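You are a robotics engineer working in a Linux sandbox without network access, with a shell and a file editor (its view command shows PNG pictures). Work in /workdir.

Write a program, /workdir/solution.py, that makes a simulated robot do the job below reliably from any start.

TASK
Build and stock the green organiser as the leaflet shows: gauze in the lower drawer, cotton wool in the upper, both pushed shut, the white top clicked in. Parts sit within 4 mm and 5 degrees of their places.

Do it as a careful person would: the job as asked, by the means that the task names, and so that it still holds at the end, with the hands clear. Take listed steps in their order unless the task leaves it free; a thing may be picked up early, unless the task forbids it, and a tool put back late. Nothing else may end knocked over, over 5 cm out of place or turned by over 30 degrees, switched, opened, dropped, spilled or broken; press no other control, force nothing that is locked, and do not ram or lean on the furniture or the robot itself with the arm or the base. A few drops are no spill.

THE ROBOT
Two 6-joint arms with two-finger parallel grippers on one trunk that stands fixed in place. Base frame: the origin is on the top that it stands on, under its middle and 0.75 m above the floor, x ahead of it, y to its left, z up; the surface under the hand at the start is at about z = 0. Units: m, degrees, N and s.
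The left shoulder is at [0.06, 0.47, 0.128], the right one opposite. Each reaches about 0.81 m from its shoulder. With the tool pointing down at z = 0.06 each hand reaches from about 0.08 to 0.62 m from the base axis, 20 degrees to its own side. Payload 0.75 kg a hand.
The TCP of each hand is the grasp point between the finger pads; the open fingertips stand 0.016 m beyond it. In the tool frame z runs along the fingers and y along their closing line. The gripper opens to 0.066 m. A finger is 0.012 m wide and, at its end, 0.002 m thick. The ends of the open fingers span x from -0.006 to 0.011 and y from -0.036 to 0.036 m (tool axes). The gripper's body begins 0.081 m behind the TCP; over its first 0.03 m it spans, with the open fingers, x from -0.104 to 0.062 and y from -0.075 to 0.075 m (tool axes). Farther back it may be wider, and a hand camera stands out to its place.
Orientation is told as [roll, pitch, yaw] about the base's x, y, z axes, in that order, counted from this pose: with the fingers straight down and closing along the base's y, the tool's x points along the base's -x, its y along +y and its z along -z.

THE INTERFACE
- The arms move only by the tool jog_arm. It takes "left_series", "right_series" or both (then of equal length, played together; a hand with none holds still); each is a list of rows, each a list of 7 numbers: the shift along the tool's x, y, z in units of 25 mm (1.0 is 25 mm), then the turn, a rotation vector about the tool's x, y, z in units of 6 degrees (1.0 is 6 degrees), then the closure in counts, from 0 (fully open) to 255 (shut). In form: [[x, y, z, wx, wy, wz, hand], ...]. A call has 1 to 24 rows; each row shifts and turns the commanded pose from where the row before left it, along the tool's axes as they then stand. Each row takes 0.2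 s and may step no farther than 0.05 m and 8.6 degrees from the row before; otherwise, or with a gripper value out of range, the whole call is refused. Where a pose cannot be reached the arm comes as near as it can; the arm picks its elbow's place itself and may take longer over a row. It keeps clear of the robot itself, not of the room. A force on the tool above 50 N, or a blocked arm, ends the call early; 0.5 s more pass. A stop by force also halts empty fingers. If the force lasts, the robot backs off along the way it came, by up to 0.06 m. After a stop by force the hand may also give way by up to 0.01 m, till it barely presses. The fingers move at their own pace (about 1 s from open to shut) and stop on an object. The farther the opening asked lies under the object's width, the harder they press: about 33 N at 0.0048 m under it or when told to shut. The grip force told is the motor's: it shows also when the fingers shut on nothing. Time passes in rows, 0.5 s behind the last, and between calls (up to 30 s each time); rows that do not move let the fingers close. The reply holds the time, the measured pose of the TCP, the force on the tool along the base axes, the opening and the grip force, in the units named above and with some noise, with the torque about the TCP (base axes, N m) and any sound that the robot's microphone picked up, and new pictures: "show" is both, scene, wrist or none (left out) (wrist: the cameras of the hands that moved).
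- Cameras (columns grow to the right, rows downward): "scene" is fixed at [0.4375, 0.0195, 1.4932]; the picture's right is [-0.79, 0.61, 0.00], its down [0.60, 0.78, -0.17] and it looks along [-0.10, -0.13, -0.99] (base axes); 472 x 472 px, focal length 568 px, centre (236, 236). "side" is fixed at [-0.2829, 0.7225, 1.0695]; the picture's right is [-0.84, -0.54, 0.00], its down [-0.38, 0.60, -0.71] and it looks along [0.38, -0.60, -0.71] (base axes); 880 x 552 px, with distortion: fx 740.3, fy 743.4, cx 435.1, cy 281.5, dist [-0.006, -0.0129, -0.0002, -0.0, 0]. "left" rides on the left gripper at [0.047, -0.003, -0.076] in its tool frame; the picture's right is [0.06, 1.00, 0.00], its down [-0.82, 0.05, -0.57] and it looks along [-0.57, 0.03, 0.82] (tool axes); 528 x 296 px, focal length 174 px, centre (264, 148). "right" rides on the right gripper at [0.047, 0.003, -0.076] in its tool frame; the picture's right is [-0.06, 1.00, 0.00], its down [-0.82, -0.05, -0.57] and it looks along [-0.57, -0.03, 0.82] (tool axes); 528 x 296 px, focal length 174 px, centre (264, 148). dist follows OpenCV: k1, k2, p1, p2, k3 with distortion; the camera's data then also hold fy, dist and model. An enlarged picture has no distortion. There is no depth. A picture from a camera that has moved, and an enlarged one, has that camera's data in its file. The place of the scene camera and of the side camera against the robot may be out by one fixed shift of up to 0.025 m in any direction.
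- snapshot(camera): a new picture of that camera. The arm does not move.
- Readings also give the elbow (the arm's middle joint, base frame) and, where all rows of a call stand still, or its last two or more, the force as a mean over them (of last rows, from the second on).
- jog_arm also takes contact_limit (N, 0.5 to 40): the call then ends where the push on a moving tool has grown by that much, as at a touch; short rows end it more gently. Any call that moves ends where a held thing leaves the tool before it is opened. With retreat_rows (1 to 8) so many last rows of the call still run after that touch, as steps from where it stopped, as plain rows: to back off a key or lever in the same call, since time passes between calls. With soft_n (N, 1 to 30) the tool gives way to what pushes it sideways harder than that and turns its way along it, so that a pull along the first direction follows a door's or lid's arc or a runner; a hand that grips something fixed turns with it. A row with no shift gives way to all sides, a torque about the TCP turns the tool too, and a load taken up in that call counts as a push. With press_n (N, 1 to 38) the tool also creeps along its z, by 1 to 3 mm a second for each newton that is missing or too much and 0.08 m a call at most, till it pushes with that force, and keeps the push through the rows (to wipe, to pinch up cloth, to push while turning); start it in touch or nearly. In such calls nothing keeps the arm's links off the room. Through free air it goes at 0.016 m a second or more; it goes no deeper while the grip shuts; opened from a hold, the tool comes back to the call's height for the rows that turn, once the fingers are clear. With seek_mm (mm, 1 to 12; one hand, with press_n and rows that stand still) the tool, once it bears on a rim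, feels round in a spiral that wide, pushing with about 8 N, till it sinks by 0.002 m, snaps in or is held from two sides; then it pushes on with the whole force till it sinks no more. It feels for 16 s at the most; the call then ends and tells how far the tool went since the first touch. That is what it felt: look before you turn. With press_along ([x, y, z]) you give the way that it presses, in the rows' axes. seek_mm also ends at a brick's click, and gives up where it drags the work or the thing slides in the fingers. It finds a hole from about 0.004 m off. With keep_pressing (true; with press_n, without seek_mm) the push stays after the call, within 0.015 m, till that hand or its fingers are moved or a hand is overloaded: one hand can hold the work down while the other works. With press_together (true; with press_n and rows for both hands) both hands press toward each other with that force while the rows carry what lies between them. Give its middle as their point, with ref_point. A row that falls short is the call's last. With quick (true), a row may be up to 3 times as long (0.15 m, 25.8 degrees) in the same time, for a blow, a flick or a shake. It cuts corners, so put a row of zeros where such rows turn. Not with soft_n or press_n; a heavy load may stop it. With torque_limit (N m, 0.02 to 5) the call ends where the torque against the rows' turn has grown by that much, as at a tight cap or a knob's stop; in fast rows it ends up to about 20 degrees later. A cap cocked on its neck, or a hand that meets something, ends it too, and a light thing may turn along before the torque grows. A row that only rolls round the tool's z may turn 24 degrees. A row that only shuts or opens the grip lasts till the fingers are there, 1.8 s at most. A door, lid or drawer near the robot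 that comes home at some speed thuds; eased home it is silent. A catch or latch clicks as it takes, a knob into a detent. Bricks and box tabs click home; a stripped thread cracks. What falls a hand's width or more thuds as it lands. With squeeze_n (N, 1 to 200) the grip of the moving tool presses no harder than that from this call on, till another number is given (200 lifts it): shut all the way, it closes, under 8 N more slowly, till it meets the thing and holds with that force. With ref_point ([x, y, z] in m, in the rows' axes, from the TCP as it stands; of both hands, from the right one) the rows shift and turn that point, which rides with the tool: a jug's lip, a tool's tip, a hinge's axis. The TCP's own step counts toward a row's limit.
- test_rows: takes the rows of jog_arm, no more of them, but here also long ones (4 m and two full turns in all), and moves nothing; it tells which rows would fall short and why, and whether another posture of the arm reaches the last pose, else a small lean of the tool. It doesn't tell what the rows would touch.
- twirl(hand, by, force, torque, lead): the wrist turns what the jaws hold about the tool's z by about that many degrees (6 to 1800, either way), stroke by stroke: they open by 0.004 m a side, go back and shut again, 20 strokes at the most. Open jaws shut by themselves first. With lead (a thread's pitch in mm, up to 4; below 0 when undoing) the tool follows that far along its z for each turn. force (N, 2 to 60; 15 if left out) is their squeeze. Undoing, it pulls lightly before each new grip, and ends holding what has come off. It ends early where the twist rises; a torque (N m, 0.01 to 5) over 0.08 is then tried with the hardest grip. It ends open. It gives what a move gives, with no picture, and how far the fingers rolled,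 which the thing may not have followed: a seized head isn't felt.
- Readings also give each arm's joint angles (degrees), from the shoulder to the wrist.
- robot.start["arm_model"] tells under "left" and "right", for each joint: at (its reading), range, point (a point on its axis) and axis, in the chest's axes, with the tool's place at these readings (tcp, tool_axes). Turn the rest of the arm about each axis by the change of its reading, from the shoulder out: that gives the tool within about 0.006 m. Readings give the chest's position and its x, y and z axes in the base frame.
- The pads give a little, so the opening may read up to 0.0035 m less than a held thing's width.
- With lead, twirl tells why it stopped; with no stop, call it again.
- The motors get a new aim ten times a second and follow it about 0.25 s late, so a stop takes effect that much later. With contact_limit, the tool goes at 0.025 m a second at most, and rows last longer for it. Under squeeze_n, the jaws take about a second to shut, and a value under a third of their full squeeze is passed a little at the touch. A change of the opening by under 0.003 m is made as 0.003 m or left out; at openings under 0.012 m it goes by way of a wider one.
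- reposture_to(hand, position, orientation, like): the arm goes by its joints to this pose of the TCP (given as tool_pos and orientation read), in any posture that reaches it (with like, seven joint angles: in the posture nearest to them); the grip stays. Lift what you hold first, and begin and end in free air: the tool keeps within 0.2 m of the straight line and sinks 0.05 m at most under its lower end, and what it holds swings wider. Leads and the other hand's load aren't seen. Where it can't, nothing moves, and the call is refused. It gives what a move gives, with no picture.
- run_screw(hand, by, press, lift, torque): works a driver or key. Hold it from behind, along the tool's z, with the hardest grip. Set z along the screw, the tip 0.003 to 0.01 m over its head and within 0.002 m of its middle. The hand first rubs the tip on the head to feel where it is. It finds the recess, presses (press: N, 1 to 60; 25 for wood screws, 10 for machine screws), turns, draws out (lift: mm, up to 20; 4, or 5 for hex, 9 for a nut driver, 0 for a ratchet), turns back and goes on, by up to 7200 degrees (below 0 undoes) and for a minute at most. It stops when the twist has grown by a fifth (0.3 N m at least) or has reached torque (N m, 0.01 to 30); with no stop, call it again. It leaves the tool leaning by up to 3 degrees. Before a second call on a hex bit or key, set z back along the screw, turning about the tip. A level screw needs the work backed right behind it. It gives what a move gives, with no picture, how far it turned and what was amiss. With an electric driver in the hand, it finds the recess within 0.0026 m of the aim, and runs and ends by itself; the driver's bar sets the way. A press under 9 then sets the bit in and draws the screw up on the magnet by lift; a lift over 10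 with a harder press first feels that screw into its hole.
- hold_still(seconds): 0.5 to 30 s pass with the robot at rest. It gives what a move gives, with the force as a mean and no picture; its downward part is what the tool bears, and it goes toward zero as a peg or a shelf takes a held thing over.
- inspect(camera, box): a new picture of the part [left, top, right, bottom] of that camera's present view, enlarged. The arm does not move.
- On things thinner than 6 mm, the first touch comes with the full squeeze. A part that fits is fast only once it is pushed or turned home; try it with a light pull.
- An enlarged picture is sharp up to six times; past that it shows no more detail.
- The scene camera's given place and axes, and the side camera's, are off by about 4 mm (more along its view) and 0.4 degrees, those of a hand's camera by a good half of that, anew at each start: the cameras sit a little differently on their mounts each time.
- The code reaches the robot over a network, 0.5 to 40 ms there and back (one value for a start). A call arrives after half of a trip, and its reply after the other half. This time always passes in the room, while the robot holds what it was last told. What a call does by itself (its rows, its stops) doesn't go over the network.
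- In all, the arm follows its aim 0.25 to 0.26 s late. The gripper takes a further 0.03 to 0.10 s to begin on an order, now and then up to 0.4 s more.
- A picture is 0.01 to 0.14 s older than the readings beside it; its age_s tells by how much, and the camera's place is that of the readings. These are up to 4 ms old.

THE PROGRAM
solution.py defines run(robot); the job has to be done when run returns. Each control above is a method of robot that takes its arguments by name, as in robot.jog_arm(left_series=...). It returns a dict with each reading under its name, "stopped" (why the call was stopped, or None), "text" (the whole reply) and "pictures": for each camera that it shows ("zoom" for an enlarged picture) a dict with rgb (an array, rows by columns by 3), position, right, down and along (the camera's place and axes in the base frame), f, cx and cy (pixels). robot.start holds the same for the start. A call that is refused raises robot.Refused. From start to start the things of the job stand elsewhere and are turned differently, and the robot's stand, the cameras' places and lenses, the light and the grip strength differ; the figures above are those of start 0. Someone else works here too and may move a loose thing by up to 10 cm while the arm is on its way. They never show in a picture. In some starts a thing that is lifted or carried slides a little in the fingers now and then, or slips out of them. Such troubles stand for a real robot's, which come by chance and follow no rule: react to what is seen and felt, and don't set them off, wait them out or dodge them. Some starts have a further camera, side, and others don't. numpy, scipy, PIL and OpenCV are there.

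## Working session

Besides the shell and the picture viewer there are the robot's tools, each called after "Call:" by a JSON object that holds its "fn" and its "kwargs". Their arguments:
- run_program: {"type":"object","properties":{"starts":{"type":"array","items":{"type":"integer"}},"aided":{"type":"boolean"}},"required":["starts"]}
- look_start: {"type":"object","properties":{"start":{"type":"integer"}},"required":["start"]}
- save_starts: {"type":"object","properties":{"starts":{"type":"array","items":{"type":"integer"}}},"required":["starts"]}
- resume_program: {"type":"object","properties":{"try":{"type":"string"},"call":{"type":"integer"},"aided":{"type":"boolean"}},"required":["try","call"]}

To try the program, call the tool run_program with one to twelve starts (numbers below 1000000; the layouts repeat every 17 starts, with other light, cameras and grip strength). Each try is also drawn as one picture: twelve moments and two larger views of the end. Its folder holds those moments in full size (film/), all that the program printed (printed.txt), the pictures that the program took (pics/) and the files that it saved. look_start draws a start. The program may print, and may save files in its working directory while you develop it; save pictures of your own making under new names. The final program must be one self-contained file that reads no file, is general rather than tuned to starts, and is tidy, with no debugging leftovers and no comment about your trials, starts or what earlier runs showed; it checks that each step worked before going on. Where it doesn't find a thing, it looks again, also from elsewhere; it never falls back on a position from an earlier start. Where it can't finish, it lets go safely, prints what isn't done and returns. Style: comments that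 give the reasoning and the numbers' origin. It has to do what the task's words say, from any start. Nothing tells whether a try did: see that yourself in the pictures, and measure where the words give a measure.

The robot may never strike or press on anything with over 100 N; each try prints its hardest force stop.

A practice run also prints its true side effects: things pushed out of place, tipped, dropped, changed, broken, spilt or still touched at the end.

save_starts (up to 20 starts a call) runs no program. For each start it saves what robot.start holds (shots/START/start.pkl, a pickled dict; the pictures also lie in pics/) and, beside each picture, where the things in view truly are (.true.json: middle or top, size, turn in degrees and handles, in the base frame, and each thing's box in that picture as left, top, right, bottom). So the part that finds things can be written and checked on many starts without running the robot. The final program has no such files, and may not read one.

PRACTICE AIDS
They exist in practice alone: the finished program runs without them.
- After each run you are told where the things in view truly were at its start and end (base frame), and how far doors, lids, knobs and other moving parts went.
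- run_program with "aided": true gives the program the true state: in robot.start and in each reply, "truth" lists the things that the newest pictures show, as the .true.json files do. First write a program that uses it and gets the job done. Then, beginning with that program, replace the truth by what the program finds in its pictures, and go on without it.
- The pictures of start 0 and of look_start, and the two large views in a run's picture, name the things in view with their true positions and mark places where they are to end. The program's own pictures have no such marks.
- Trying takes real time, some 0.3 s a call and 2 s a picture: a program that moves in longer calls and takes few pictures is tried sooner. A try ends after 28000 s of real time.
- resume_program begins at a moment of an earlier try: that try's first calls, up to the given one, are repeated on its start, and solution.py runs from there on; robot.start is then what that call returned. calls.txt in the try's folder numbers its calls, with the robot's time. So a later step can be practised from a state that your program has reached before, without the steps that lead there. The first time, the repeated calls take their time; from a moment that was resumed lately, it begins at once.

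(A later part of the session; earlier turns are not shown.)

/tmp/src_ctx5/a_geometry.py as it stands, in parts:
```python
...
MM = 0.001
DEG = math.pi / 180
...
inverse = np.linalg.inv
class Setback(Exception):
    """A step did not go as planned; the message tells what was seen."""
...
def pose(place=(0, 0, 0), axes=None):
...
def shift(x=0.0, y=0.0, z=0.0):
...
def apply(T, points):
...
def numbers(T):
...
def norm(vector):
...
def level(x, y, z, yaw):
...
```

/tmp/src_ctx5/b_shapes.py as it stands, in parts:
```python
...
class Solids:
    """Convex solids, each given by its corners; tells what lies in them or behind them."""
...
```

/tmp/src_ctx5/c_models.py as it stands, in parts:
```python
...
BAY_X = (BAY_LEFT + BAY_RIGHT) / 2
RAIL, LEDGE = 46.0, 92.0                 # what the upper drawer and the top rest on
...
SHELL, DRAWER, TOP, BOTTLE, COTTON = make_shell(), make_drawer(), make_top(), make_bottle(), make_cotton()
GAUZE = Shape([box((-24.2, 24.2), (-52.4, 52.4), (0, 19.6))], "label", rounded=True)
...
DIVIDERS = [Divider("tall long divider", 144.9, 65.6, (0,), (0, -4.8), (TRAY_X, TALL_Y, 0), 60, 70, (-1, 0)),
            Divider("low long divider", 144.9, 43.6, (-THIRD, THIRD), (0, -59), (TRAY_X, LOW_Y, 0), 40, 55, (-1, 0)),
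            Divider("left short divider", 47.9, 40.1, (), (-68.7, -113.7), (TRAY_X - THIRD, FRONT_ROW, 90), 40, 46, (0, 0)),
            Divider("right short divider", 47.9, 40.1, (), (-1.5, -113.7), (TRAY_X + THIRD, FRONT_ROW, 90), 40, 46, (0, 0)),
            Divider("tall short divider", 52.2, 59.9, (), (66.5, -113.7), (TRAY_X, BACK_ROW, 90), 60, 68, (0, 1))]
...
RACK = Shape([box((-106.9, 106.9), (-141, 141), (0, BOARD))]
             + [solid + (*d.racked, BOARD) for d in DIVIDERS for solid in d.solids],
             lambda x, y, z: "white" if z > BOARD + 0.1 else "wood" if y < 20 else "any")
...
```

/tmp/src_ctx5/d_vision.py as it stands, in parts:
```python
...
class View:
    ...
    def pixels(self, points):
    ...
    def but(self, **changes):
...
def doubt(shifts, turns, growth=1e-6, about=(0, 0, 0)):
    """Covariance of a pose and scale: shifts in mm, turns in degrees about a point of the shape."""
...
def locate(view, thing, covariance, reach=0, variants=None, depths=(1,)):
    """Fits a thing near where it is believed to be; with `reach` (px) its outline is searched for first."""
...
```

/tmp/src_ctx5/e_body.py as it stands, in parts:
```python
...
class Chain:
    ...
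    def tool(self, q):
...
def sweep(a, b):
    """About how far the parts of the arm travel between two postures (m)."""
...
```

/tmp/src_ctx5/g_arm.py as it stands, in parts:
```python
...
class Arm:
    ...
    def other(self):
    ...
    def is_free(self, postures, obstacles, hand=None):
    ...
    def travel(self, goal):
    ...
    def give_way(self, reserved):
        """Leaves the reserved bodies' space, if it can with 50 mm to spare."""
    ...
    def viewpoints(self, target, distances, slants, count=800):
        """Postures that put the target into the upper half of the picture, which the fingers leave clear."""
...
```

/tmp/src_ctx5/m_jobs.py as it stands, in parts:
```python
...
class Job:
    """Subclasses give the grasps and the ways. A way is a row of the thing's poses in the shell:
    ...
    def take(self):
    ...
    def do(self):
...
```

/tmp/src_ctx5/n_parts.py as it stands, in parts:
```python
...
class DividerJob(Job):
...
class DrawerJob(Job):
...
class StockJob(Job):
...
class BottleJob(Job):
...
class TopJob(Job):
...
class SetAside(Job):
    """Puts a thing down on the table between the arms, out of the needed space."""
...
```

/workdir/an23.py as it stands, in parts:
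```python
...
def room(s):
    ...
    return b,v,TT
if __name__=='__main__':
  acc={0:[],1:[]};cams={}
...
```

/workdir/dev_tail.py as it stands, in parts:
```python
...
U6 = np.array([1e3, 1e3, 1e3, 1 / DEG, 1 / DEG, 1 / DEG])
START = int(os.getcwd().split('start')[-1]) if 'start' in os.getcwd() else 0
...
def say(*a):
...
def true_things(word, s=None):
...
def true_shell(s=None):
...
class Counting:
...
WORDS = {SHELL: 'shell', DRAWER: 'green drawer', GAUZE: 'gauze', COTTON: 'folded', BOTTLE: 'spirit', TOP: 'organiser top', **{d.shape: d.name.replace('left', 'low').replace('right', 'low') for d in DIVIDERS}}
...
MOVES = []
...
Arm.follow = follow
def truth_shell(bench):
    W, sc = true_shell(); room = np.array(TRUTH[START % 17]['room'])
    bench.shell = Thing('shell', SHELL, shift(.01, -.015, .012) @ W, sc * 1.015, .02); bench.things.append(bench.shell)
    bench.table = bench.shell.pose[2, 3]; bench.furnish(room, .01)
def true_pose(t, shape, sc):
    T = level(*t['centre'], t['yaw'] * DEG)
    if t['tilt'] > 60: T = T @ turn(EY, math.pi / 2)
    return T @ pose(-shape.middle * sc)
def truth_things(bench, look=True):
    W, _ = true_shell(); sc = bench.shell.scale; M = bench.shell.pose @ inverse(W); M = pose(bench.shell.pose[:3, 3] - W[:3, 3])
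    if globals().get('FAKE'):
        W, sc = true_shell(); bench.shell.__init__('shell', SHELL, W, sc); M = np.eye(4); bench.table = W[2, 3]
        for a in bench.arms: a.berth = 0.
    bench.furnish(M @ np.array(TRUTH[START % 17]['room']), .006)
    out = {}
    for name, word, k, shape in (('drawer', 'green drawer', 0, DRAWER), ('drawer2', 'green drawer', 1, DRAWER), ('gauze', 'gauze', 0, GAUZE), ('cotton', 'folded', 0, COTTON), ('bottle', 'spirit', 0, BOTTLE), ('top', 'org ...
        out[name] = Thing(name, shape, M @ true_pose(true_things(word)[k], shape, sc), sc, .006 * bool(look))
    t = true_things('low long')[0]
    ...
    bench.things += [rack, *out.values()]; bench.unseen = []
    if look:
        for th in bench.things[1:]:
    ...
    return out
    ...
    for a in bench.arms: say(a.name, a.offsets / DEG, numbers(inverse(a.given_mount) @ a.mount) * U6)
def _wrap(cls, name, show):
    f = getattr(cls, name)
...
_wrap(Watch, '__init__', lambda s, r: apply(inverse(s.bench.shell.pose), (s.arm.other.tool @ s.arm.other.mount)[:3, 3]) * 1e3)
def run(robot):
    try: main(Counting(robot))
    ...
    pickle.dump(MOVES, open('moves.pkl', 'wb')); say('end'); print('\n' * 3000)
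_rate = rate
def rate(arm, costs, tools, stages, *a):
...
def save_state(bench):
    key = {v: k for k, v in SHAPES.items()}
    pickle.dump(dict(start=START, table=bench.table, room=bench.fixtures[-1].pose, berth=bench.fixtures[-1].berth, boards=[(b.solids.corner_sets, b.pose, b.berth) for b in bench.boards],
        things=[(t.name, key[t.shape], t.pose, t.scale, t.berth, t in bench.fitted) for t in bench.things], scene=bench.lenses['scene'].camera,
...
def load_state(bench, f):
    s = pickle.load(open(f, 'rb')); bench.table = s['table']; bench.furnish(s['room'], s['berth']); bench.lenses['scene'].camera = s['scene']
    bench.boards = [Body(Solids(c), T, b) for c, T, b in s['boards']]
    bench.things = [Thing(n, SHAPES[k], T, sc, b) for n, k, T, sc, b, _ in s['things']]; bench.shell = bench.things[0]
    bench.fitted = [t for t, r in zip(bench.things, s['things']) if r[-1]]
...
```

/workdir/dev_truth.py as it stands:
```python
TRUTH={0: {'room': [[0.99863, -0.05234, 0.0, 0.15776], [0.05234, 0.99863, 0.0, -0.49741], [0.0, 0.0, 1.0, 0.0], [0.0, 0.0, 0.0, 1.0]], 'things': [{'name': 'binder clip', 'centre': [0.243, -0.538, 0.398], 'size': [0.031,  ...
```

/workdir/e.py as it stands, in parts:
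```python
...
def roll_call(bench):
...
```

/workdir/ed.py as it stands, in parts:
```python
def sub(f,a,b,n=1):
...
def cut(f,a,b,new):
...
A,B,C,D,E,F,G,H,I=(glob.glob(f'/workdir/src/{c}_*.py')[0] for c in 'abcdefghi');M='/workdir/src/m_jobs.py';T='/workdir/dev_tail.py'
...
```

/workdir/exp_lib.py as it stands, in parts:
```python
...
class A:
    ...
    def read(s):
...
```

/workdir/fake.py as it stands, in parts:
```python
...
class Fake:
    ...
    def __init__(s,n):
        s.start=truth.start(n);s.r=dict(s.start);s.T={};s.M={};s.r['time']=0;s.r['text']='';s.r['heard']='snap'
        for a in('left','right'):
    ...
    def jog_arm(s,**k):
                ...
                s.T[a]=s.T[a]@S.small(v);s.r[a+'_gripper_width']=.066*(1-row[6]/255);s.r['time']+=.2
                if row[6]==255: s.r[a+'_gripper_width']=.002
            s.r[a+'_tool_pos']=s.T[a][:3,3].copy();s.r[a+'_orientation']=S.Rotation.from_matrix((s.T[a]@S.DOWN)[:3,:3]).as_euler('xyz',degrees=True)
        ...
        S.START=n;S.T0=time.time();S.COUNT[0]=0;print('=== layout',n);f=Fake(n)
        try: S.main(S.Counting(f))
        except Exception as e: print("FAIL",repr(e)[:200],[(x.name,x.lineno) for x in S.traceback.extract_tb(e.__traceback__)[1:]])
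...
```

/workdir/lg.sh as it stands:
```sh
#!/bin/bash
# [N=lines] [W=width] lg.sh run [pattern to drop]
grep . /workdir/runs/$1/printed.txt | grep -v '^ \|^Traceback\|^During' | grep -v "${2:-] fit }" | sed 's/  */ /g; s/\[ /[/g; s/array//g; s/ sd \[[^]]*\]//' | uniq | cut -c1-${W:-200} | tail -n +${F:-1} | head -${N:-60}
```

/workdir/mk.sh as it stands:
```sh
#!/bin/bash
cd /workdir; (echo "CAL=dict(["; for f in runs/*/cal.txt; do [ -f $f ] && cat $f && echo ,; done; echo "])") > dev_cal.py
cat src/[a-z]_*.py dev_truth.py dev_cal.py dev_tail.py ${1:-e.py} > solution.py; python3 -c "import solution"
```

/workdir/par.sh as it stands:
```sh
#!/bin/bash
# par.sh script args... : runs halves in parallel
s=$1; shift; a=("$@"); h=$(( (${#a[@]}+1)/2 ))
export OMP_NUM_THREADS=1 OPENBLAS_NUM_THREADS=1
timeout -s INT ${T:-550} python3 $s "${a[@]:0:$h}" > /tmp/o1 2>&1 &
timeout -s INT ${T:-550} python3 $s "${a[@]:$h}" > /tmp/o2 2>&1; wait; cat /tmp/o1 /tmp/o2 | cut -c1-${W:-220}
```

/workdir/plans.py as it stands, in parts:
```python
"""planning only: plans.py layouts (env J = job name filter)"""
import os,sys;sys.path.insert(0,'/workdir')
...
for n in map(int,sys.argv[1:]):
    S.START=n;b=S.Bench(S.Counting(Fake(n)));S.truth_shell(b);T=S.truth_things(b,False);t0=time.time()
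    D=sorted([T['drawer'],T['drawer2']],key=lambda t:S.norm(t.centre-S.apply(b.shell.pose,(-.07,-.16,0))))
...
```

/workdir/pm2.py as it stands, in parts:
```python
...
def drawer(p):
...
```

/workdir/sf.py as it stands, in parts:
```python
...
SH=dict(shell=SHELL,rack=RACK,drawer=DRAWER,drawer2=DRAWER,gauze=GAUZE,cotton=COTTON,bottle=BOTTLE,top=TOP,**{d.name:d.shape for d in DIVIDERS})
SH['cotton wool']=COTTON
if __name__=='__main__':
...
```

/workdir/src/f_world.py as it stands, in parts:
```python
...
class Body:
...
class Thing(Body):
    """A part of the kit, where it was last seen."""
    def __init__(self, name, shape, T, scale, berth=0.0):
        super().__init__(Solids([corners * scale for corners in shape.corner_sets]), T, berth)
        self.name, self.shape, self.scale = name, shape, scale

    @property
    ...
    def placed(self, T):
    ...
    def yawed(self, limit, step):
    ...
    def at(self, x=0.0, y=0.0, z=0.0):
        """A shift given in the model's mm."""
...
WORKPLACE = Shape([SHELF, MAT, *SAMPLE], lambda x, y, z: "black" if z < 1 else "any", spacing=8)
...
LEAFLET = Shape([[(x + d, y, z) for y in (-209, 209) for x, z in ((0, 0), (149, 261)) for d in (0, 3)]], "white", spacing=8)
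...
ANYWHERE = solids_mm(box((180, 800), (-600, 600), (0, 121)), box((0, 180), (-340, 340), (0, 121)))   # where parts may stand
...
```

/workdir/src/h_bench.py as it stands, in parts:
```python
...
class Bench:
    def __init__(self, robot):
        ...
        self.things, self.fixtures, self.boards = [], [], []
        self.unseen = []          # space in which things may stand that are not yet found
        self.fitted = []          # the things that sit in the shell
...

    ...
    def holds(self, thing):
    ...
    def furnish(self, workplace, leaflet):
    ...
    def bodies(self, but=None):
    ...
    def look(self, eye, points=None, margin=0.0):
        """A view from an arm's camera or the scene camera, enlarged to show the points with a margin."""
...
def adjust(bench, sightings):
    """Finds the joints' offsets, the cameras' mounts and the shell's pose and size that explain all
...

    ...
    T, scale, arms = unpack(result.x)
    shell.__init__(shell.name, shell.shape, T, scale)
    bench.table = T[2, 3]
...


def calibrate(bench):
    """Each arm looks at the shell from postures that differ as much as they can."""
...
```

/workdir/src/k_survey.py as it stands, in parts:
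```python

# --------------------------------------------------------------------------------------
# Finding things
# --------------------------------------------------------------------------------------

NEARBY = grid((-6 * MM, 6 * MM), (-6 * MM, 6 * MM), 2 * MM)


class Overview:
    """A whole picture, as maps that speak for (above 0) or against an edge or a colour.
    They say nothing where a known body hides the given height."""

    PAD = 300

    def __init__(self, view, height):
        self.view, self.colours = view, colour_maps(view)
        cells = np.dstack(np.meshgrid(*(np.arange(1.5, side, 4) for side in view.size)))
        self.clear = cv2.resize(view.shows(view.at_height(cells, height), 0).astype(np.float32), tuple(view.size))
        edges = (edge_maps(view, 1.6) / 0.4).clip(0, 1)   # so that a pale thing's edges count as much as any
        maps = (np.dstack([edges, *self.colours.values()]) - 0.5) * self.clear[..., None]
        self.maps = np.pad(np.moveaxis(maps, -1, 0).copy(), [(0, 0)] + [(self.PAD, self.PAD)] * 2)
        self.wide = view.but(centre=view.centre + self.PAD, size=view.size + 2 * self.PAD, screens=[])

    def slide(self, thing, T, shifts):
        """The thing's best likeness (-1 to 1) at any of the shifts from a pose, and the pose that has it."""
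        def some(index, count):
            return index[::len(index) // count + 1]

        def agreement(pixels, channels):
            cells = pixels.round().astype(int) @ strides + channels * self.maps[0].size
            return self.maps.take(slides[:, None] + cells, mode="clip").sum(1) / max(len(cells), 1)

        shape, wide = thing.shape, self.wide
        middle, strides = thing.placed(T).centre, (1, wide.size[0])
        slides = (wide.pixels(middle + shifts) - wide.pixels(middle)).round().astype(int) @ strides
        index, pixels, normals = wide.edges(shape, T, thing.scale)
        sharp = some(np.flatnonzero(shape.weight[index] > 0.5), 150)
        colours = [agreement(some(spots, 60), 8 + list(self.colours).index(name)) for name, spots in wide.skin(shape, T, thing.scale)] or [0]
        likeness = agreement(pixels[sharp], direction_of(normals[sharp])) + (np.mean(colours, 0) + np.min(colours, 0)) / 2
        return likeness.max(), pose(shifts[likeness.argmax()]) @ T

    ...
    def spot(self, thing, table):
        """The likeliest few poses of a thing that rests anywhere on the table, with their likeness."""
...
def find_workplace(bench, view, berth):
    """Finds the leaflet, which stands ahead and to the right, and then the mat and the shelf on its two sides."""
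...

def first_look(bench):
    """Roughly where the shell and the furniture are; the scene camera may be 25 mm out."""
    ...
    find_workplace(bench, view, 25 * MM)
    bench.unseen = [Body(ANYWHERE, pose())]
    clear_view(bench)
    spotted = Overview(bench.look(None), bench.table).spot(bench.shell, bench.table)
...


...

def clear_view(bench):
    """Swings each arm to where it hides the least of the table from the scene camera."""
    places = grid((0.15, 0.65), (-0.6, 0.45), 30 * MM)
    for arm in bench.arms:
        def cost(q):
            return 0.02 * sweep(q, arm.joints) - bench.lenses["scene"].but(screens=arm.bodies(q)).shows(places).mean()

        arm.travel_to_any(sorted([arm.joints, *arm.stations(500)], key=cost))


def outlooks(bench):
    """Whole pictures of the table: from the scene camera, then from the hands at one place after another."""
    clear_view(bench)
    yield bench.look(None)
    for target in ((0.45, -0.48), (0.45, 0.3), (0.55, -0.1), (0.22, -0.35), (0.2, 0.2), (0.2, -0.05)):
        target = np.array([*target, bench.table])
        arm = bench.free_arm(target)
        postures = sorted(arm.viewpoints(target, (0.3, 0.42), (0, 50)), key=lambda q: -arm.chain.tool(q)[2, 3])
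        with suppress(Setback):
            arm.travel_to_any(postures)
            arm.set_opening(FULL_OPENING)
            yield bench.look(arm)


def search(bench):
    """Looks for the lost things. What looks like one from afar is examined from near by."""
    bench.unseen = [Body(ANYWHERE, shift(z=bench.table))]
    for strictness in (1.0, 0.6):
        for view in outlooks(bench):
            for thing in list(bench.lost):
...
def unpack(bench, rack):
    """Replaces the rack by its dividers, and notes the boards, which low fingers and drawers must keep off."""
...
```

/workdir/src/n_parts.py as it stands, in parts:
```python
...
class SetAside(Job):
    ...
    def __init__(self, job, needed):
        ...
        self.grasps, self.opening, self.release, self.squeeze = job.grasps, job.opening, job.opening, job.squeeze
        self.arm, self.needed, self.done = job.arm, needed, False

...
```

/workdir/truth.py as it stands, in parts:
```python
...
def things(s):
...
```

```bash
cd /workdir && cat > /tmp/p.py <<'EOF'
from ed import *
cut(K,'def first_look','def clear_view','''def sight_shell(bench):
    """Takes the shell to be where the scene camera sees it, which may be 25 mm out."""
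    clear_view(bench)
    bench.things = []
    guesses = [bench.shell.placed(T) for _, T in Overview(bench.look(None), bench.table).spot(bench.shell, bench.table)]
    if not guesses:
        raise Setback("the shell is not in sight")
    view = bench.look(None, guesses[0].corners, 30 * MM)
    fit = max((locate(view, guess, doubt((10, 10, 1), (0.3, 0.3, 3), 0.05), 20, depths=(0.92, 0.96, 1, 1.04, 1.08)) for guess in guesses),
              key=lambda fit: fit.evidence)
    bench.shell.resize(fit.pose, fit.scale)
    bench.things = [bench.shell]


def get_bearings(bench):
    """Finds the shell and the furniture, and by how much the arms and all cameras are out."""
    shell, lens = bench.shell, bench.lenses["scene"]
    find_workplace(bench, bench.look(None), 25 * MM)
    for _ in range(4):
        try:
            sight_shell(bench)
            before = lens.pixels(shell.corners)
            calibrate(bench)
            clear_view(bench)
        except Setback as setback:
            print(setback)
            continue
        seen = shell.placed(locate(bench.look(None, shell.corners, 40 * MM), shell, doubt(15, 0.6), 60, depths=(0.98, 1, 1.02)).pose)
        if np.abs(lens.pixels(seen.corners) - before).max() < 2:   # else it has been moved meanwhile
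            lens.camera = pose(shell.centre - seen.centre) @ lens.camera
            return find_workplace(bench, bench.look(None).but(screens=sum((arm.bodies() for arm in bench.arms), [shell])), 5 * MM)
    raise Setback("the arms and cameras could not be calibrated on the shell")


''')
sub(K,'''    bench.unseen = [Body(ANYWHERE, shift(z=bench.table))]
    for strictness''','''    bench.unseen = [Body(ANYWHERE, pose())]
    for strictness''')
sub(F,'''        super().__init__(Solids([corners * scale for corners in shape.corner_sets]), T, berth)
        self.name, self.shape, self.scale = name, shape, scale
''','''        self.name, self.shape, self.berth = name, shape, berth
        self.resize(T, scale)

    def resize(self, T, scale):
        self.solids, self.pose, self.scale = Solids([corners * scale for corners in self.shape.corner_sets]), T, scale
''')
sub(H,'shell.__init__(shell.name, shell.shape, T, scale)','shell.resize(T, scale)')
sub(H,'self.unseen = []          # space in which things may stand that are not yet found','self.unseen = [Body(ANYWHERE, pose())]   # space in which things may stand that are not yet found')
cut(H,'    bench.unseen = [Body(ANYWHERE, shift(z=bench.table))]\n    for arm in bench.arms:\n        postures = arm.viewpoints','','''    for arm in bench.arms:
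        postures = arm.viewpoints(shell.centre, (0.2, 0.32), (0, 42), 1500)
        postures = postures[arm.is_free(postures, bench.bodies())]
        chosen = sorted(postures, key=lambda q: sweep(q, arm.joints))[:1]
        while len(chosen) < min(7, len(postures)):
            chosen.append(max(postures, key=lambda q: min(norm((q - c) / postures.std(0)) for c in chosen)))
        arm.other.give_way(arm.bodies([arm.joints, *chosen], berth=6 * MM))
        while chosen:
            chosen.sort(key=lambda q: -sweep(q, arm.joints))
            with suppress(Setback):
                arm.travel(chosen.pop())
                known = sum(sighting[0] is arm for sighting in sightings)
                view = bench.look(arm, shell.corners, 10 * MM if known > 1 else 40 * MM)
                fit = locate(view, shell, doubt(20, 5), 60, shell.yawed(5, 5), (0.92, 0.96, 1, 1.04, 1.08))
                if fit.match > 0.45:
                    sightings.append((arm, arm.joints - arm.offsets, view.camera, fit))
                    adjust(bench, sightings)
    if sightings:
        sightings = list(itertools.compress(sightings, adjust(bench, sightings) < 8))
    if any(sum(sighting[0] is arm for sighting in sightings) < 5 for arm in bench.arms):
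        raise Setback("too few views of the shell agree")
    adjust(bench, sightings)
    for arm in bench.arms:
        arm.berth = 0.0
''')
open(Z,'w').write('''

# --------------------------------------------------------------------------------------
# The whole job
# --------------------------------------------------------------------------------------

def list_jobs(bench):
    """Finds all parts and returns the leaflet's steps, in its order."""
    shell = bench.shell
    kit = (("dividers' board", RACK), ("drawer", DRAWER), ("drawer", DRAWER), ("gauze", GAUZE), ("cotton wool", COTTON),
           ("top", TOP), ("bottle", BOTTLE))
    rack, *drawers, gauze, cotton, top, bottle = bench.lost = [Thing(name, shape, pose(), shell.scale) for name, shape in kit]
    roll_call(bench)
    if bench.lost:
        raise Setback("not found: " + ", ".join(thing.name for thing in bench.lost))
    # The drawers are alike. The one that stands nearer to the slots goes first, so that it is out of the way.
    lower, upper = sorted(drawers, key=lambda drawer: norm(drawer.centre - (shell.pose @ shell.at(BAY_X, -160))[:3, 3]))
    lower.name, upper.name = "lower drawer", "upper drawer"
    return [*(DividerJob(bench, thing, divider) for thing, divider in zip(unpack(bench, rack), DIVIDERS)),
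            DrawerJob(bench, lower), StockJob(bench, gauze), DrawerJob(bench, upper, RAIL), StockJob(bench, cotton, RAIL),
            BottleJob(bench, bottle), TopJob(bench, top)]


def run(robot):
    bench, jobs = Bench(robot), []
    try:
        get_bearings(bench)
        jobs = list_jobs(bench)
        while jobs:
            jobs[0].do()
            jobs.pop(0)
        print("The organiser is built and stocked.")
    except (Setback, robot.Refused) as setback:
        print(f"Stopped, {setback}. Not done: {', '.join(job.thing.name for job in jobs) or 'all steps'}.")
    with suppress(Setback, robot.Refused):
        if jobs and bench.holds(jobs[0].thing):
            SetAside(jobs[0], []).do()
        clear_view(bench)
''')
# dev side
cut(T,'def truth_shell','def true_pose','''def truth_room(bench, berth):
    R, L = map(np.array, (TRUTH[START % 17]['room'], TRUTH[START % 17]['leaflet'])); bench.furnish(R, Thing('leaflet', LEAFLET, L, 1., berth))
''')
cut(T,'def truth_things','def _wrap','''def truth_things(bench):
    W, sc = true_shell(); bench.shell.resize(W, sc); bench.table = W[2, 3]; bench.things = [bench.shell]; truth_room(bench, .005)
    for a in bench.arms: a.berth = 0.
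    out = {}
    for name, word, k, shape in (('drawer', 'green drawer', 0, DRAWER), ('drawer2', 'green drawer', 1, DRAWER), ('gauze', 'gauze', 0, GAUZE), ('cotton', 'folded', 0, COTTON), ('bottle', 'spirit', 0, BOTTLE), ('top', 'organiser top', 0, TOP)):
        out[name] = Thing(name, shape, true_pose(true_things(word)[k], shape, sc), sc)
    t = true_things('low long')[0]
    rack = Thing('rack', RACK, level(*t['centre'][:2], W[2, 3], t['yaw'] * DEG) @ shift(y=59 * MM * sc), sc)
    bench.things += [rack, *out.values()]; bench.unseen = []
    bench.lenses['scene'].camera = pickle.load(open('/workdir/cams.pkl', 'rb'))[START]
    out.update({t.name: t for t in unpack(bench, rack)})
    return out
def truth_jobs(bench):
    T = truth_things(bench); D = sorted([T['drawer'], T['drawer2']], key=lambda t: norm(t.centre - apply(bench.shell.pose, (-.07, -.16, 0))))
    return [DividerJob(bench, T[d.name], d) for d in DIVIDERS] + [DrawerJob(bench, D[0]), StockJob(bench, T['gauze']), DrawerJob(bench, D[1], RAIL), StockJob(bench, T['cotton'], RAIL), BottleJob(bench, T['bottle']), TopJob(bench, T['top'])]
def _after(name, show):
    f = globals()[name]
    def g(*a, **k):
        t = time.time(); r = f(*a, **k); say(name, show(r, *a), f'{time.time()-t:.1f}s'); return r
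    globals()[name] = g
def start_error(thing):
    c = true_things(WORDS.get(thing.shape, '?'))
    return (min((thing.centre - t['centre'] for t in c), key=norm) * 1e3).round() if c else ''
_after('adjust', lambda r, b, S: r.round(1).tolist())
_after('clear_view', lambda r, b: [a.tool[:3, 3] for a in b.arms])
_after('get_bearings', lambda r, b: f"shell err {numbers(inverse(true_shell()[0]) @ b.shell.pose) * U6} {b.shell.scale:.3f}/{true_shell()[1]:.3f} room {(numbers(inverse(np.array(TRUTH[START % 17]['room'])) @ b.fixtures[-1].pose) * U6)[[0, 1, 5]]} {[(a.offsets / DEG).round(1) for a in b.arms]}")
_after('examine', lambda r, b, thing, T: f'{thing.name} {r} at {thing.placed(T).centre * 100} err {start_error(thing) if r else ""}')
_after('roll_call', lambda r, b, *a: [t.name for t in b.lost])
_after('unpack', lambda r, b, rack: [np.ptp(x.solids.corners, axis=0) for x in b.boards])
''')
cut(T,'def run(robot)','_rate = rate','''_run = run
def main(robot): _run(robot)
def run(robot):
    try: main(Counting(robot))
    except Exception as e: say('CRASH', repr(e)[:300], [(x.name, x.lineno) for x in traceback.extract_tb(e.__traceback__)[-12:]])
    pickle.dump(MOVES, open('moves.pkl', 'wb')); say('end'); print('\\n' * 3000)
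''')
sub(T,"room=bench.fixtures[-1].pose, berth","room=bench.fixtures[-1].pose, leaflet=bench.fixtures[2].pose, berth")
sub(T,"bench.furnish(s['room'], s['berth'])","bench.furnish(s['room'], Thing('leaflet', LEAFLET, s['leaflet'], 1., s['berth'])); bench.unseen = []")
sub(T,"bench.shell = bench.things[0]","bench.shell = next(t for t in bench.things if t.shape is SHELL)")
sub('mk.sh','(echo "CAL=dict(["; for f in runs/*/cal.txt; do [ -f $f ] && cat $f && echo ,; done; echo "])") > dev_cal.py','')
sub('mk.sh',' dev_cal.py','')
open('e.py','w').write('')
sub('fake.py',"s.r['text']=''","s.r['text']='heard';s.r['stopped']=None")
sub('fake.py',"if row[6]==255: s.r[a+'_gripper_width']=.002","if row[6]==255: s.r[a+'_gripper_width']=s.width")
sub('fake.py',"if __name__","S.roll_call=lambda *a:None\ndef main(f):\n    b=S.Bench(S.Counting(f))\n    for j in S.truth_jobs(b):\n        if os.environ.get('J',j.thing.name)!=j.thing.name: j.thing.pose=b.shell.pose@j.home;b.fitted.append(j.thing);continue\n        j.do()\n_t=S.Job.take\ndef take(j):\n    j.bench.robot.robot.width=.002 if j.thin else .02;_t(j)\nS.Job.take=take\nif __name__")
sub('fake.py',"S.main(S.Counting(f))","main(f)")
cut('plans.py',"S.truth_shell(b)","        nm=","J=S.truth_jobs(b);t0=time.time();out=[]\n    for j in J:\n")
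sub(N,"self.arm, self.needed, self.done = job.arm, needed, False","self.thin, self.arm, self.needed, self.done = job.thin, job.arm, needed, False")
sub('sf.py',"SH['cotton wool']=COTTON","SH.update({'cotton wool':COTTON,'lower drawer':DRAWER,'upper drawer':DRAWER,\"dividers' board\":RACK,'leaflet':LEAFLET,'workplace':WORKPLACE})")
EOF
PYTHONPATH=. python3 /tmp/p.py; python3 - <<'EOF'
exec(open('an23.py').read().split("if __name__")[0])
for s in range(17):
    R=room(s);L=np.median([numbers(pickle.load(open(f'/tmp/lf{k}.pkl','rb'))[0]) for k in (s,s+17,s+34)],0)
    TRUTH[s]['room']=R.round(5).tolist();TRUTH[s]['leaflet']=(R@level(L[0],L[1],0,L[5])).round(5).tolist()
open('dev_truth.py','w').write('TRUTH='+repr(TRUTH)+'\n')
EOF
cat mk.sh; ./mk.sh && ./par.sh plans.py $(seq 0 16)
```

```text
#!/bin/bash
cd /workdir; 
cat src/[a-z]_*.py dev_truth.py dev_tail.py ${1:-e.py} > solution.py; python3 -c "import solution"
0 tld:r0.5 lld:r0.8 lsd:r1.0 rsd:r1.2 tsd:r1.4 dra*:l0.5 gau:l11.9 dra*:l1.0 cot:l11.0 bot:r0.2 top:r5.3 18s
1 tld:r1.2 lld:r0.8 lsd:r0.9 rsd:r1.1 tsd:r1.5 dra:l0.5 gau:l11.8 dra:l1.0 cot:l10.6 bot:r1.0 top:r5.7 17s
2 tld:r0.9 lld:r0.8 lsd:r0.9 rsd:r1.3 tsd:r1.6 dra:r0.5 gau:l13.0 dra:l0.9 cot:l12.2 bot:NONE top:r2.0 15s
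3 tld:r0.7 lld:r0.5 lsd:r0.6 rsd:r0.7 tsd:r1.6 dra:r0.5 gau:l11.6 dra:l0.7 cot:l10.7 bot:r0.4 top:r6.2 18s
4 tld:r0.5 lld:r0.8 lsd:r0.9 rsd:r1.1 tsd:r1.6 dra:r0.5 gau:l11.2 dra:l0.9 cot:l10.2 bot:r0.5 top:r3.2 18s
5 tld:r1.0 lld:r0.9 lsd:r1.0 rsd:r1.1 tsd:r1.5 dra:r0.5 gau:l11.4 dra:l0.9 cot:l10.6 bot:r3.2 top:r5.2 15s
6 tld:r1.9 lld:r0.7 lsd:r0.8 rsd:r0.7 tsd:r1.6 dra*:l0.5 gau:l11.5 dra:l0.8 cot:l10.1 bot:r0.5 top:r5.0 19s
7 tld:r5.0 lld:r1.3 lsd:r0.9 rsd:r1.1 tsd:r1.5 dra*:l0.5 gau:l11.1 dra:l0.8 cot:l10.7 bot:r0.5 top>:r11.0 34s
8 tld:r0.6 lld:r0.7 lsd:r0.9 rsd:r1.1 tsd:r1.1 dra>:l0.1 gau:l11.8 dra:l0.9 cot:l11.0 bot:r0.2 top:r5.7 17s
9 tld:r1.5 lld:r1.1 lsd:r1.1 rsd:r1.5 tsd:r2.4 dra:l0.5 gau:l12.7 dra:l0.8 cot:l11.7 bot>:l0.9 top:r6.5 19s
10 tld:r0.5 lld:r0.8 lsd:r0.9 rsd:r1.2 tsd:r1.5 dra:r0.6 gau:l11.2 dra:l1.0 cot:l10.6 bot:r0.5 top:r4.4 12s
11 tld:r0.6 lld:r0.6 lsd:r0.6 rsd:r0.9 tsd:r1.7 dra:l0.6 gau:l12.6 dra:l0.7 cot:l11.6 bot:r0.6 top:r5.1 18s
12 tld:r1.8 lld:r0.8 lsd:r0.9 rsd:r1.1 tsd:r1.4 dra*:l0.5 gau:l13.8 dra*:l1.0 cot:l11.8 bot:r0.3 top:r1.6 13s
13 tld:r0.8 lld:r0.8 lsd:r0.8 rsd:r0.8 tsd:r1.4 dra:l0.8 gau:l11.4 dra:l0.8 cot:l10.8 bot:r0.4 top:r4.2 17s
14 tld:r0.5 lld:r0.8 lsd:r0.9 rsd:r1.1 tsd:r1.2 dra:r0.5 gau:l16.3 dra:l0.9 cot:l13.2 bot:r0.1 top:r2.4 9s
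15 tld:r0.5 lld:r0.5 lsd:r1.4 rsd:r1.0 tsd:r1.2 dra:r0.5 gau:NONE dra:l0.7 cot:l11.7 bot:r0.1 top:r2.6 13s
16 tld:r3.0 lld:r0.9 lsd:r0.6 rsd:r1.0 tsd:r1.9 dra:l0.5 gau:l14.3 dra:l0.6 cot:l11.2 bot:r0.8 top:r16.8 22s
```

Call:
{"fn": "run_program", "kwargs": {"starts": [18,21], "aided": true}}

```text
start 18: the program ran to its end; ended at 1645 s after 859 calls; force stops 0; side effects: pressed on shelf with the arm or base; picture: runs/019_start18/film.png
truly, at the start (base frame, m): green organiser shell middle [0.387, -0.067, 0.049], turned -89.0 degrees; tall long divider middle [0.326, -0.334, 0.04], turned -90.0 degrees; low long divider middle [0.271, -0.334, 0.029], turned -90.0 degrees; tall short divider middle [0.216, -0.402, 0.037], turned -90.0 degrees; low short divider middle [0.215, -0.264, 0.027], turned -90.0 degrees; low short divider middle [0.216, -0.333, 0.027], turned -90.0 degrees; surgical spirit bottle middle [0.277, -0.481, 0.055], turned 156.0 degrees; green drawer middle [0.268, 0.237, 0.027], turned -91.0 degrees; green drawer middle [0.2, 0.066, 0.025], turned 13.0 degrees; gauze pack middle [0.514, 0.144, 0.017], turned -59.0 degrees; folded cotton wool middle [0.446, 0.326, 0.017], turned 2.0 degrees; organiser top middle [0.434, -0.397, 0.015], turned -160.0 degrees; binder clip middle [0.277, -0.483, 0.396], turned -9.0 degrees; white plastic pouch middle [0.314, 0.447, 0.005]; divider board middle [0.331, -0.334, 0.009], turned -90.0 degrees; clear tape middle [0.314, 0.381, 0.008]
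truly, at the end (base frame, m): green organiser shell middle [0.449, -0.062, 0.049], turned -93.0 degrees; tall long divider middle [0.465, -0.108, 0.035], turned 87.0 degrees; low long divider middle [0.423, -0.107, 0.024], turned 87.0 degrees; tall short divider middle [0.494, -0.11, 0.032], turned -3.0 degrees; low short divider middle [0.398, -0.08, 0.022], turned 176.0 degrees; low short divider middle [0.395, -0.13, 0.022], turned 176.0 degrees; surgical spirit bottle middle [0.493, -0.149, 0.057], turned -113.0 degrees; green drawer middle [0.446, 0.013, 0.067], turned -93.0 degrees; green drawer middle [0.446, 0.014, 0.021], turned 87.0 degrees; gauze pack middle [0.451, 0.011, 0.014], turned -92.0 degrees; folded cotton wool middle [0.452, 0.014, 0.062], turned 86.0 degrees; organiser top middle [0.432, -0.397, 0.015], turned -160.0 degrees; white plastic pouch middle [0.314, 0.447, 0.005]; clear tape middle [0.314, 0.381, 0.008]; drawer board middle [0.364, 0.2, 0.003], turned -91.0 degrees; upper organiser drawer middle [0.68, 0.195, 0.061], slid to -0.0 (shut 0.0, open 0.121)
truly, parts that move: upper organiser drawer slides from 0 (shut) to 121 (open) mm: -0 at the start, -0 to -0 on the way, -0 at the end; lower organiser drawer slides from 0 (shut) to 121 (open) mm: 1.4 at the start, 1.4 to 1.4 on the way, 1.4 at the end

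start 21: the program ran to its end; ended at 447 s after 210 calls; force stops 0; side effects: none; picture: runs/019_start21/film.png
truly, at the start (base frame, m): green organiser shell middle [0.36, -0.057, 0.05], turned -86.0 degrees; tall long divider middle [0.326, -0.351, 0.041], turned -86.0 degrees; low long divider middle [0.271, -0.355, 0.029], turned -86.0 degrees; tall short divider middle [0.22, -0.426, 0.038], turned -86.0 degrees; low short divider middle [0.21, -0.288, 0.028], turned -86.0 degrees; low short divider middle [0.215, -0.357, 0.028], turned -86.0 degrees; surgical spirit bottle middle [0.457, -0.243, 0.063], turned 3.0 degrees; green drawer middle [0.316, 0.279, 0.028], turned -93.0 degrees; green drawer middle [0.134, 0.017, 0.019], turned -22.0 degrees; gauze pack middle [0.494, 0.292, 0.018], turned 74.0 degrees; folded cotton wool middle [0.338, 0.153, 0.02], turned 163.0 degrees; organiser top middle [0.438, -0.367, 0.015], turned 78.0 degrees; drawer board middle [0.385, 0.218, 0.003], turned -93.0 degrees; binder clip middle [0.275, -0.498, 0.396], turned -10.0 degrees; binder clip jaw middle [0.273, -0.505, 0.404], turned to -0.0 degrees (shut 0.0, open 40.0); divider board middle [0.331, -0.351, 0.009], turned -86.0 degrees
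truly, at the end (base frame, m): green organiser shell middle [0.361, -0.056, 0.05], turned -86.0 degrees; tall long divider middle [0.382, -0.1, 0.035], turned 94.0 degrees; low long divider middle [0.34, -0.103, 0.024], turned 94.0 degrees; tall short divider middle [0.22, -0.426, 0.038], turned -86.0 degrees; low short divider middle [0.211, -0.288, 0.028], turned -86.0 degrees; low short divider middle [0.216, -0.357, 0.028], turned -86.0 degrees; surgical spirit bottle middle [0.457, -0.243, 0.063], turned 3.0 degrees; green drawer middle [0.316, 0.279, 0.028], turned -93.0 degrees; green drawer middle [0.134, 0.017, 0.019], turned -22.0 degrees; gauze pack middle [0.494, 0.292, 0.018], turned 74.0 degrees; folded cotton wool middle [0.338, 0.153, 0.02], turned 163.0 degrees; organiser top middle [0.438, -0.367, 0.015], turned 78.0 degrees; binder clip jaw middle [0.273, -0.505, 0.404], turned to -0.0 degrees (shut 0.0, open 40.0); binder clip middle [0.275, -0.498, 0.396], turned -10.0 degrees; glue stick middle [0.254, -0.58, 0.437], turned 180.0 degrees; muscle gel tube middle [0.334, -0.581, 0.441], turned 180.0 degrees
truly, parts that move: binder clip jaw turns from 0 (shut) to 40 (open) degrees: -0 at the start, -0 to -0 on the way, -0 at the end; upper organiser drawer slides from 0 (shut) to 122 (open) mm: -0 at the start, -0 to -0 on the way, -0 at the end; lower organiser drawer slides from 0 (shut) to 122 (open) mm: 1.4 at the start, 1.4 to 1.4 on the way, 1.4 at the end
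```

```bash
cd /workdir; N=75 W=210 ./lg.sh 019_start21 '] fit \|adjust'
```

```text
[16s c5] clear_view [([0.08, 0.03, 0.18]), ([0.04, -0.19, 0.25])] 14.3s
[120s c48] clear_view [([0.19, 0.33, 0.25]), ([0.08, 0.03, 0.28])] 5.8s
[121s c49] clear_view [([0.19, 0.33, 0.25]), ([0.08, 0.03, 0.28])] 0.2s
[228s c90] clear_view [([0.16, 0.2 , 0.34]), ([0.24, 0.02, 0.21])] 4.2s
[230s c92] get_bearings shell err [-0.07 0.3 0.28 -0.07 -0.29 -0.23] 1.024/1.025 room [7.48 -3.46 0.51] [([0.3, 0. , -0. , -0.3, 0.6, 0.3]), ([-0.4, -0. , -0.2, 1.2, 0.5, -2.6])] 230.4s
[234s c95] clear_view [([0.16, 0.2 , 0.34]), ([0.19, -0.01, 0.25])] 1.5s
[241s c97] examine dividers' board True at [33.2 -35.4 4.13] err 2.9s
[243s c98] examine drawer True at [31.19 28.2 2.34] err [1. -0. -1.] 1.5s
[245s c99] examine drawer True at [13.79 1.82 2.34] err [1. -1. -1.] 1.8s
[247s c100] examine gauze False at [49. 30.2 1.35] err 1.1s
[247s c101] examine gauze False at [49. 29.8 1.35] err 0.6s
[249s c102] examine cotton wool False at [33. 15.6 1.52] err 0.9s
[249s c103] examine cotton wool False at [33. 15.6 1.52] err 0.6s
[253s c104] examine top True at [44.2 -36.8 1.18] err [-1. 4. 3.] 1.9s
[254s c105] examine bottle True at [45.8 -24. 5.99] err [-5. 6. -0.] 1.1s
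[263s c112] examine gauze True at [49.4 29.2 1.35] err [-1. 1. -1.] 2.8s
[267s c115] examine cotton wool True at [33.4 14.6 1.52] err [1. 2. 4.] 2.9s
[267s c115] roll_call [] 36.7s
[268s c116] unpack [([0.22, 0.29, 0.02]), ([0.32, 0.19, 0.01])] 0.7s
[272s c118] roll_call [] 3.6s
[272s c118] plan DividerJob tall long divider right cost [0.45] at [-34.82 0. 63.18] z [0. 0. -1.] x [1. 0. 0.] end [44.3 18.9 2.2] 0.6s
[281s c126] take ('width', 0.0014, 33.0) 8.5s
[304s c134] __init__ [41.97 -138.65 192.34] 16.0s
[305s c136] measure [49.99 20.46 117.6 -0.07 0.09 179.76] cam [-0.24 0.68 -0.46 -0.08 0.05 -0.04] ERR [-0.45 -0.47 0.03] yaw -0.2 tilt 0 z [0.12, 0.187] shell [0.36, -0.057, 0.05] -86.0 1.0s
[308s c139] measure [46.55 17.19 72. 0.2 -0.12 -179.81] cam [-0.11 0.27 -0.34 -0.04 -0.01 0. ] ERR [0.25 -0.1 -0.68] yaw 0.2 tilt 0 z [0.073, 0.14] shell [0.36, -0.057, 0.05] -86.0 1.0s
[313s c143] hover (([-0.57, -0.73, 0.01]), ([-0.46, -0.51, 0.63])) 8.2s
[316s c146] measure [44.23 18.26 63.6 -0.15 -0.15 -179.98] cam [-0.38 0.45 -0.19 -0.01 -0.17 0.01] ERR [-0. 0.88 -0.27] yaw 0.0 tilt 0 z [0.065, 0.132] shell [0.361, -0.057, 0.05] -86.0 1.0s
[318s c149] measure [43.77 18.68 50.96 -0.22 -0.21 -179.9 ] cam [-0.28 0.55 -0.13 -0.02 -0.18 -0.02] ERR [0.55 1.27 -0.22] yaw 0.1 tilt 0 z [0.052, 0.119] shell [0.361, -0.057, 0.05] -86.0 1.0s
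[324s c154] measure [44.06 18.6 1.79 0.01 0.22 179.96] cam [-0.12 0.48 -0.52 -0.15 -0.11 -0.05] ERR [0.7 0.18 -0.57] yaw -0.0 tilt 0 z [0.002, 0.069] shell [0.36, -0.057, 0.05] -86.0 1.0s
[324s c154] do DONE DividerJob tall long divider [0.25 0.35 0.44] 55.7s
[327s c156] roll_call [] 3.8s
[328s c156] plan DividerJob low long divider right cost [0.76] at [0. 0. 46.65] z [0. 0. -1.] x [-1. 0. 0.] end [44.3 -23. 2.2] 0.8s
[339s c167] take ('width', 0.0014, 33.4) 10.7s
[362s c175] __init__ [-3.64 -239.93 251.43] 10.8s
[364s c177] measure [51.25 -22.19 118.78 -0.74 -0.57 -179.95] cam [-0.88 0.97 -0.82 0.15 -0.7 0.05] ERR [1.12 0.06 -0.03] yaw 0.0 tilt 0 z [0.12, 0.166] shell [0.36, -0.057, 0.05] -86.0 1.4s
[367s c180] measure [47.22 -23.1 58.44 -0.29 -0.02 179.76] cam [-1.1 0.65 -0.89 0.07 -0.88 -0.01] ERR [0.87 0.71 -0.82] yaw 0.8 tilt 0 z [0.059, 0.104] shell [0.36, -0.057, 0.05] -86.0 1.4s
[367s c180] hover (([0.32, -0.42, -0.81]), ([0.45, 0.21, -0.33])) 3.2s
[370s c183] measure [43.94 -23.26 48.41 -0.91 0.44 -179.58] cam [-0.81 0.58 -1.08 0.06 -0.82 -0.03] ERR [-0.19 0.3 -0.1 ] yaw 0.4 tilt 1 z [0.048, 0.095] shell [0.36, -0.056, 0.05] -86.0 1.4s
[373s c186] measure [44.73 -23.32 29.32 0.09 0.4 179.98] cam [-1.03 0.58 -0.77 0.04 -0.94 -0.04] ERR [0.41 0.44 -0.65] yaw -0.0 tilt 0 z [0.03, 0.074] shell [0.36, -0.056, 0.05] -86.0 1.3s
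[378s c191] measure [44.26 -22.9 1.93 0.05 -0.45 -179.99] cam [-1.21 0.56 -0.71 -0.02 -0.99 0.01] ERR [-0.11 0.89 -0.7 ] yaw 0.0 tilt 0 z [0.002, 0.046] shell [0.361, -0.056, 0.05] -86.0 1.3s
[378s c191] do DONE DividerJob low long divider [0.07 0.34 0.35] 54.2s
[385s c195] clear_view [([0.2 , -0.06, 0.21]), ([0.18, -0.13, 0.37])] 4.1s
[389s c199] examine left short divider False at [52.6 -27.2 0.49] err 3.3s
[391s c200] examine left short divider False at [52.8 -27.6 0.49] err 1.1s
[392s c201] examine left short divider False at [53. -44.6 0.49] err 1.4s
Stopped, row 1 steps farther than a row can; nothing moved. Not done: left short divider, right short divider, tall short divider, lower drawer, gauze, upper drawer, cotton wool, bottle, top.
[415s c209] clear_view [([0.25, 0.12, 0.35]), ([0.23, -0.45, 0.53])] 1.9s
[415s c209] end
```

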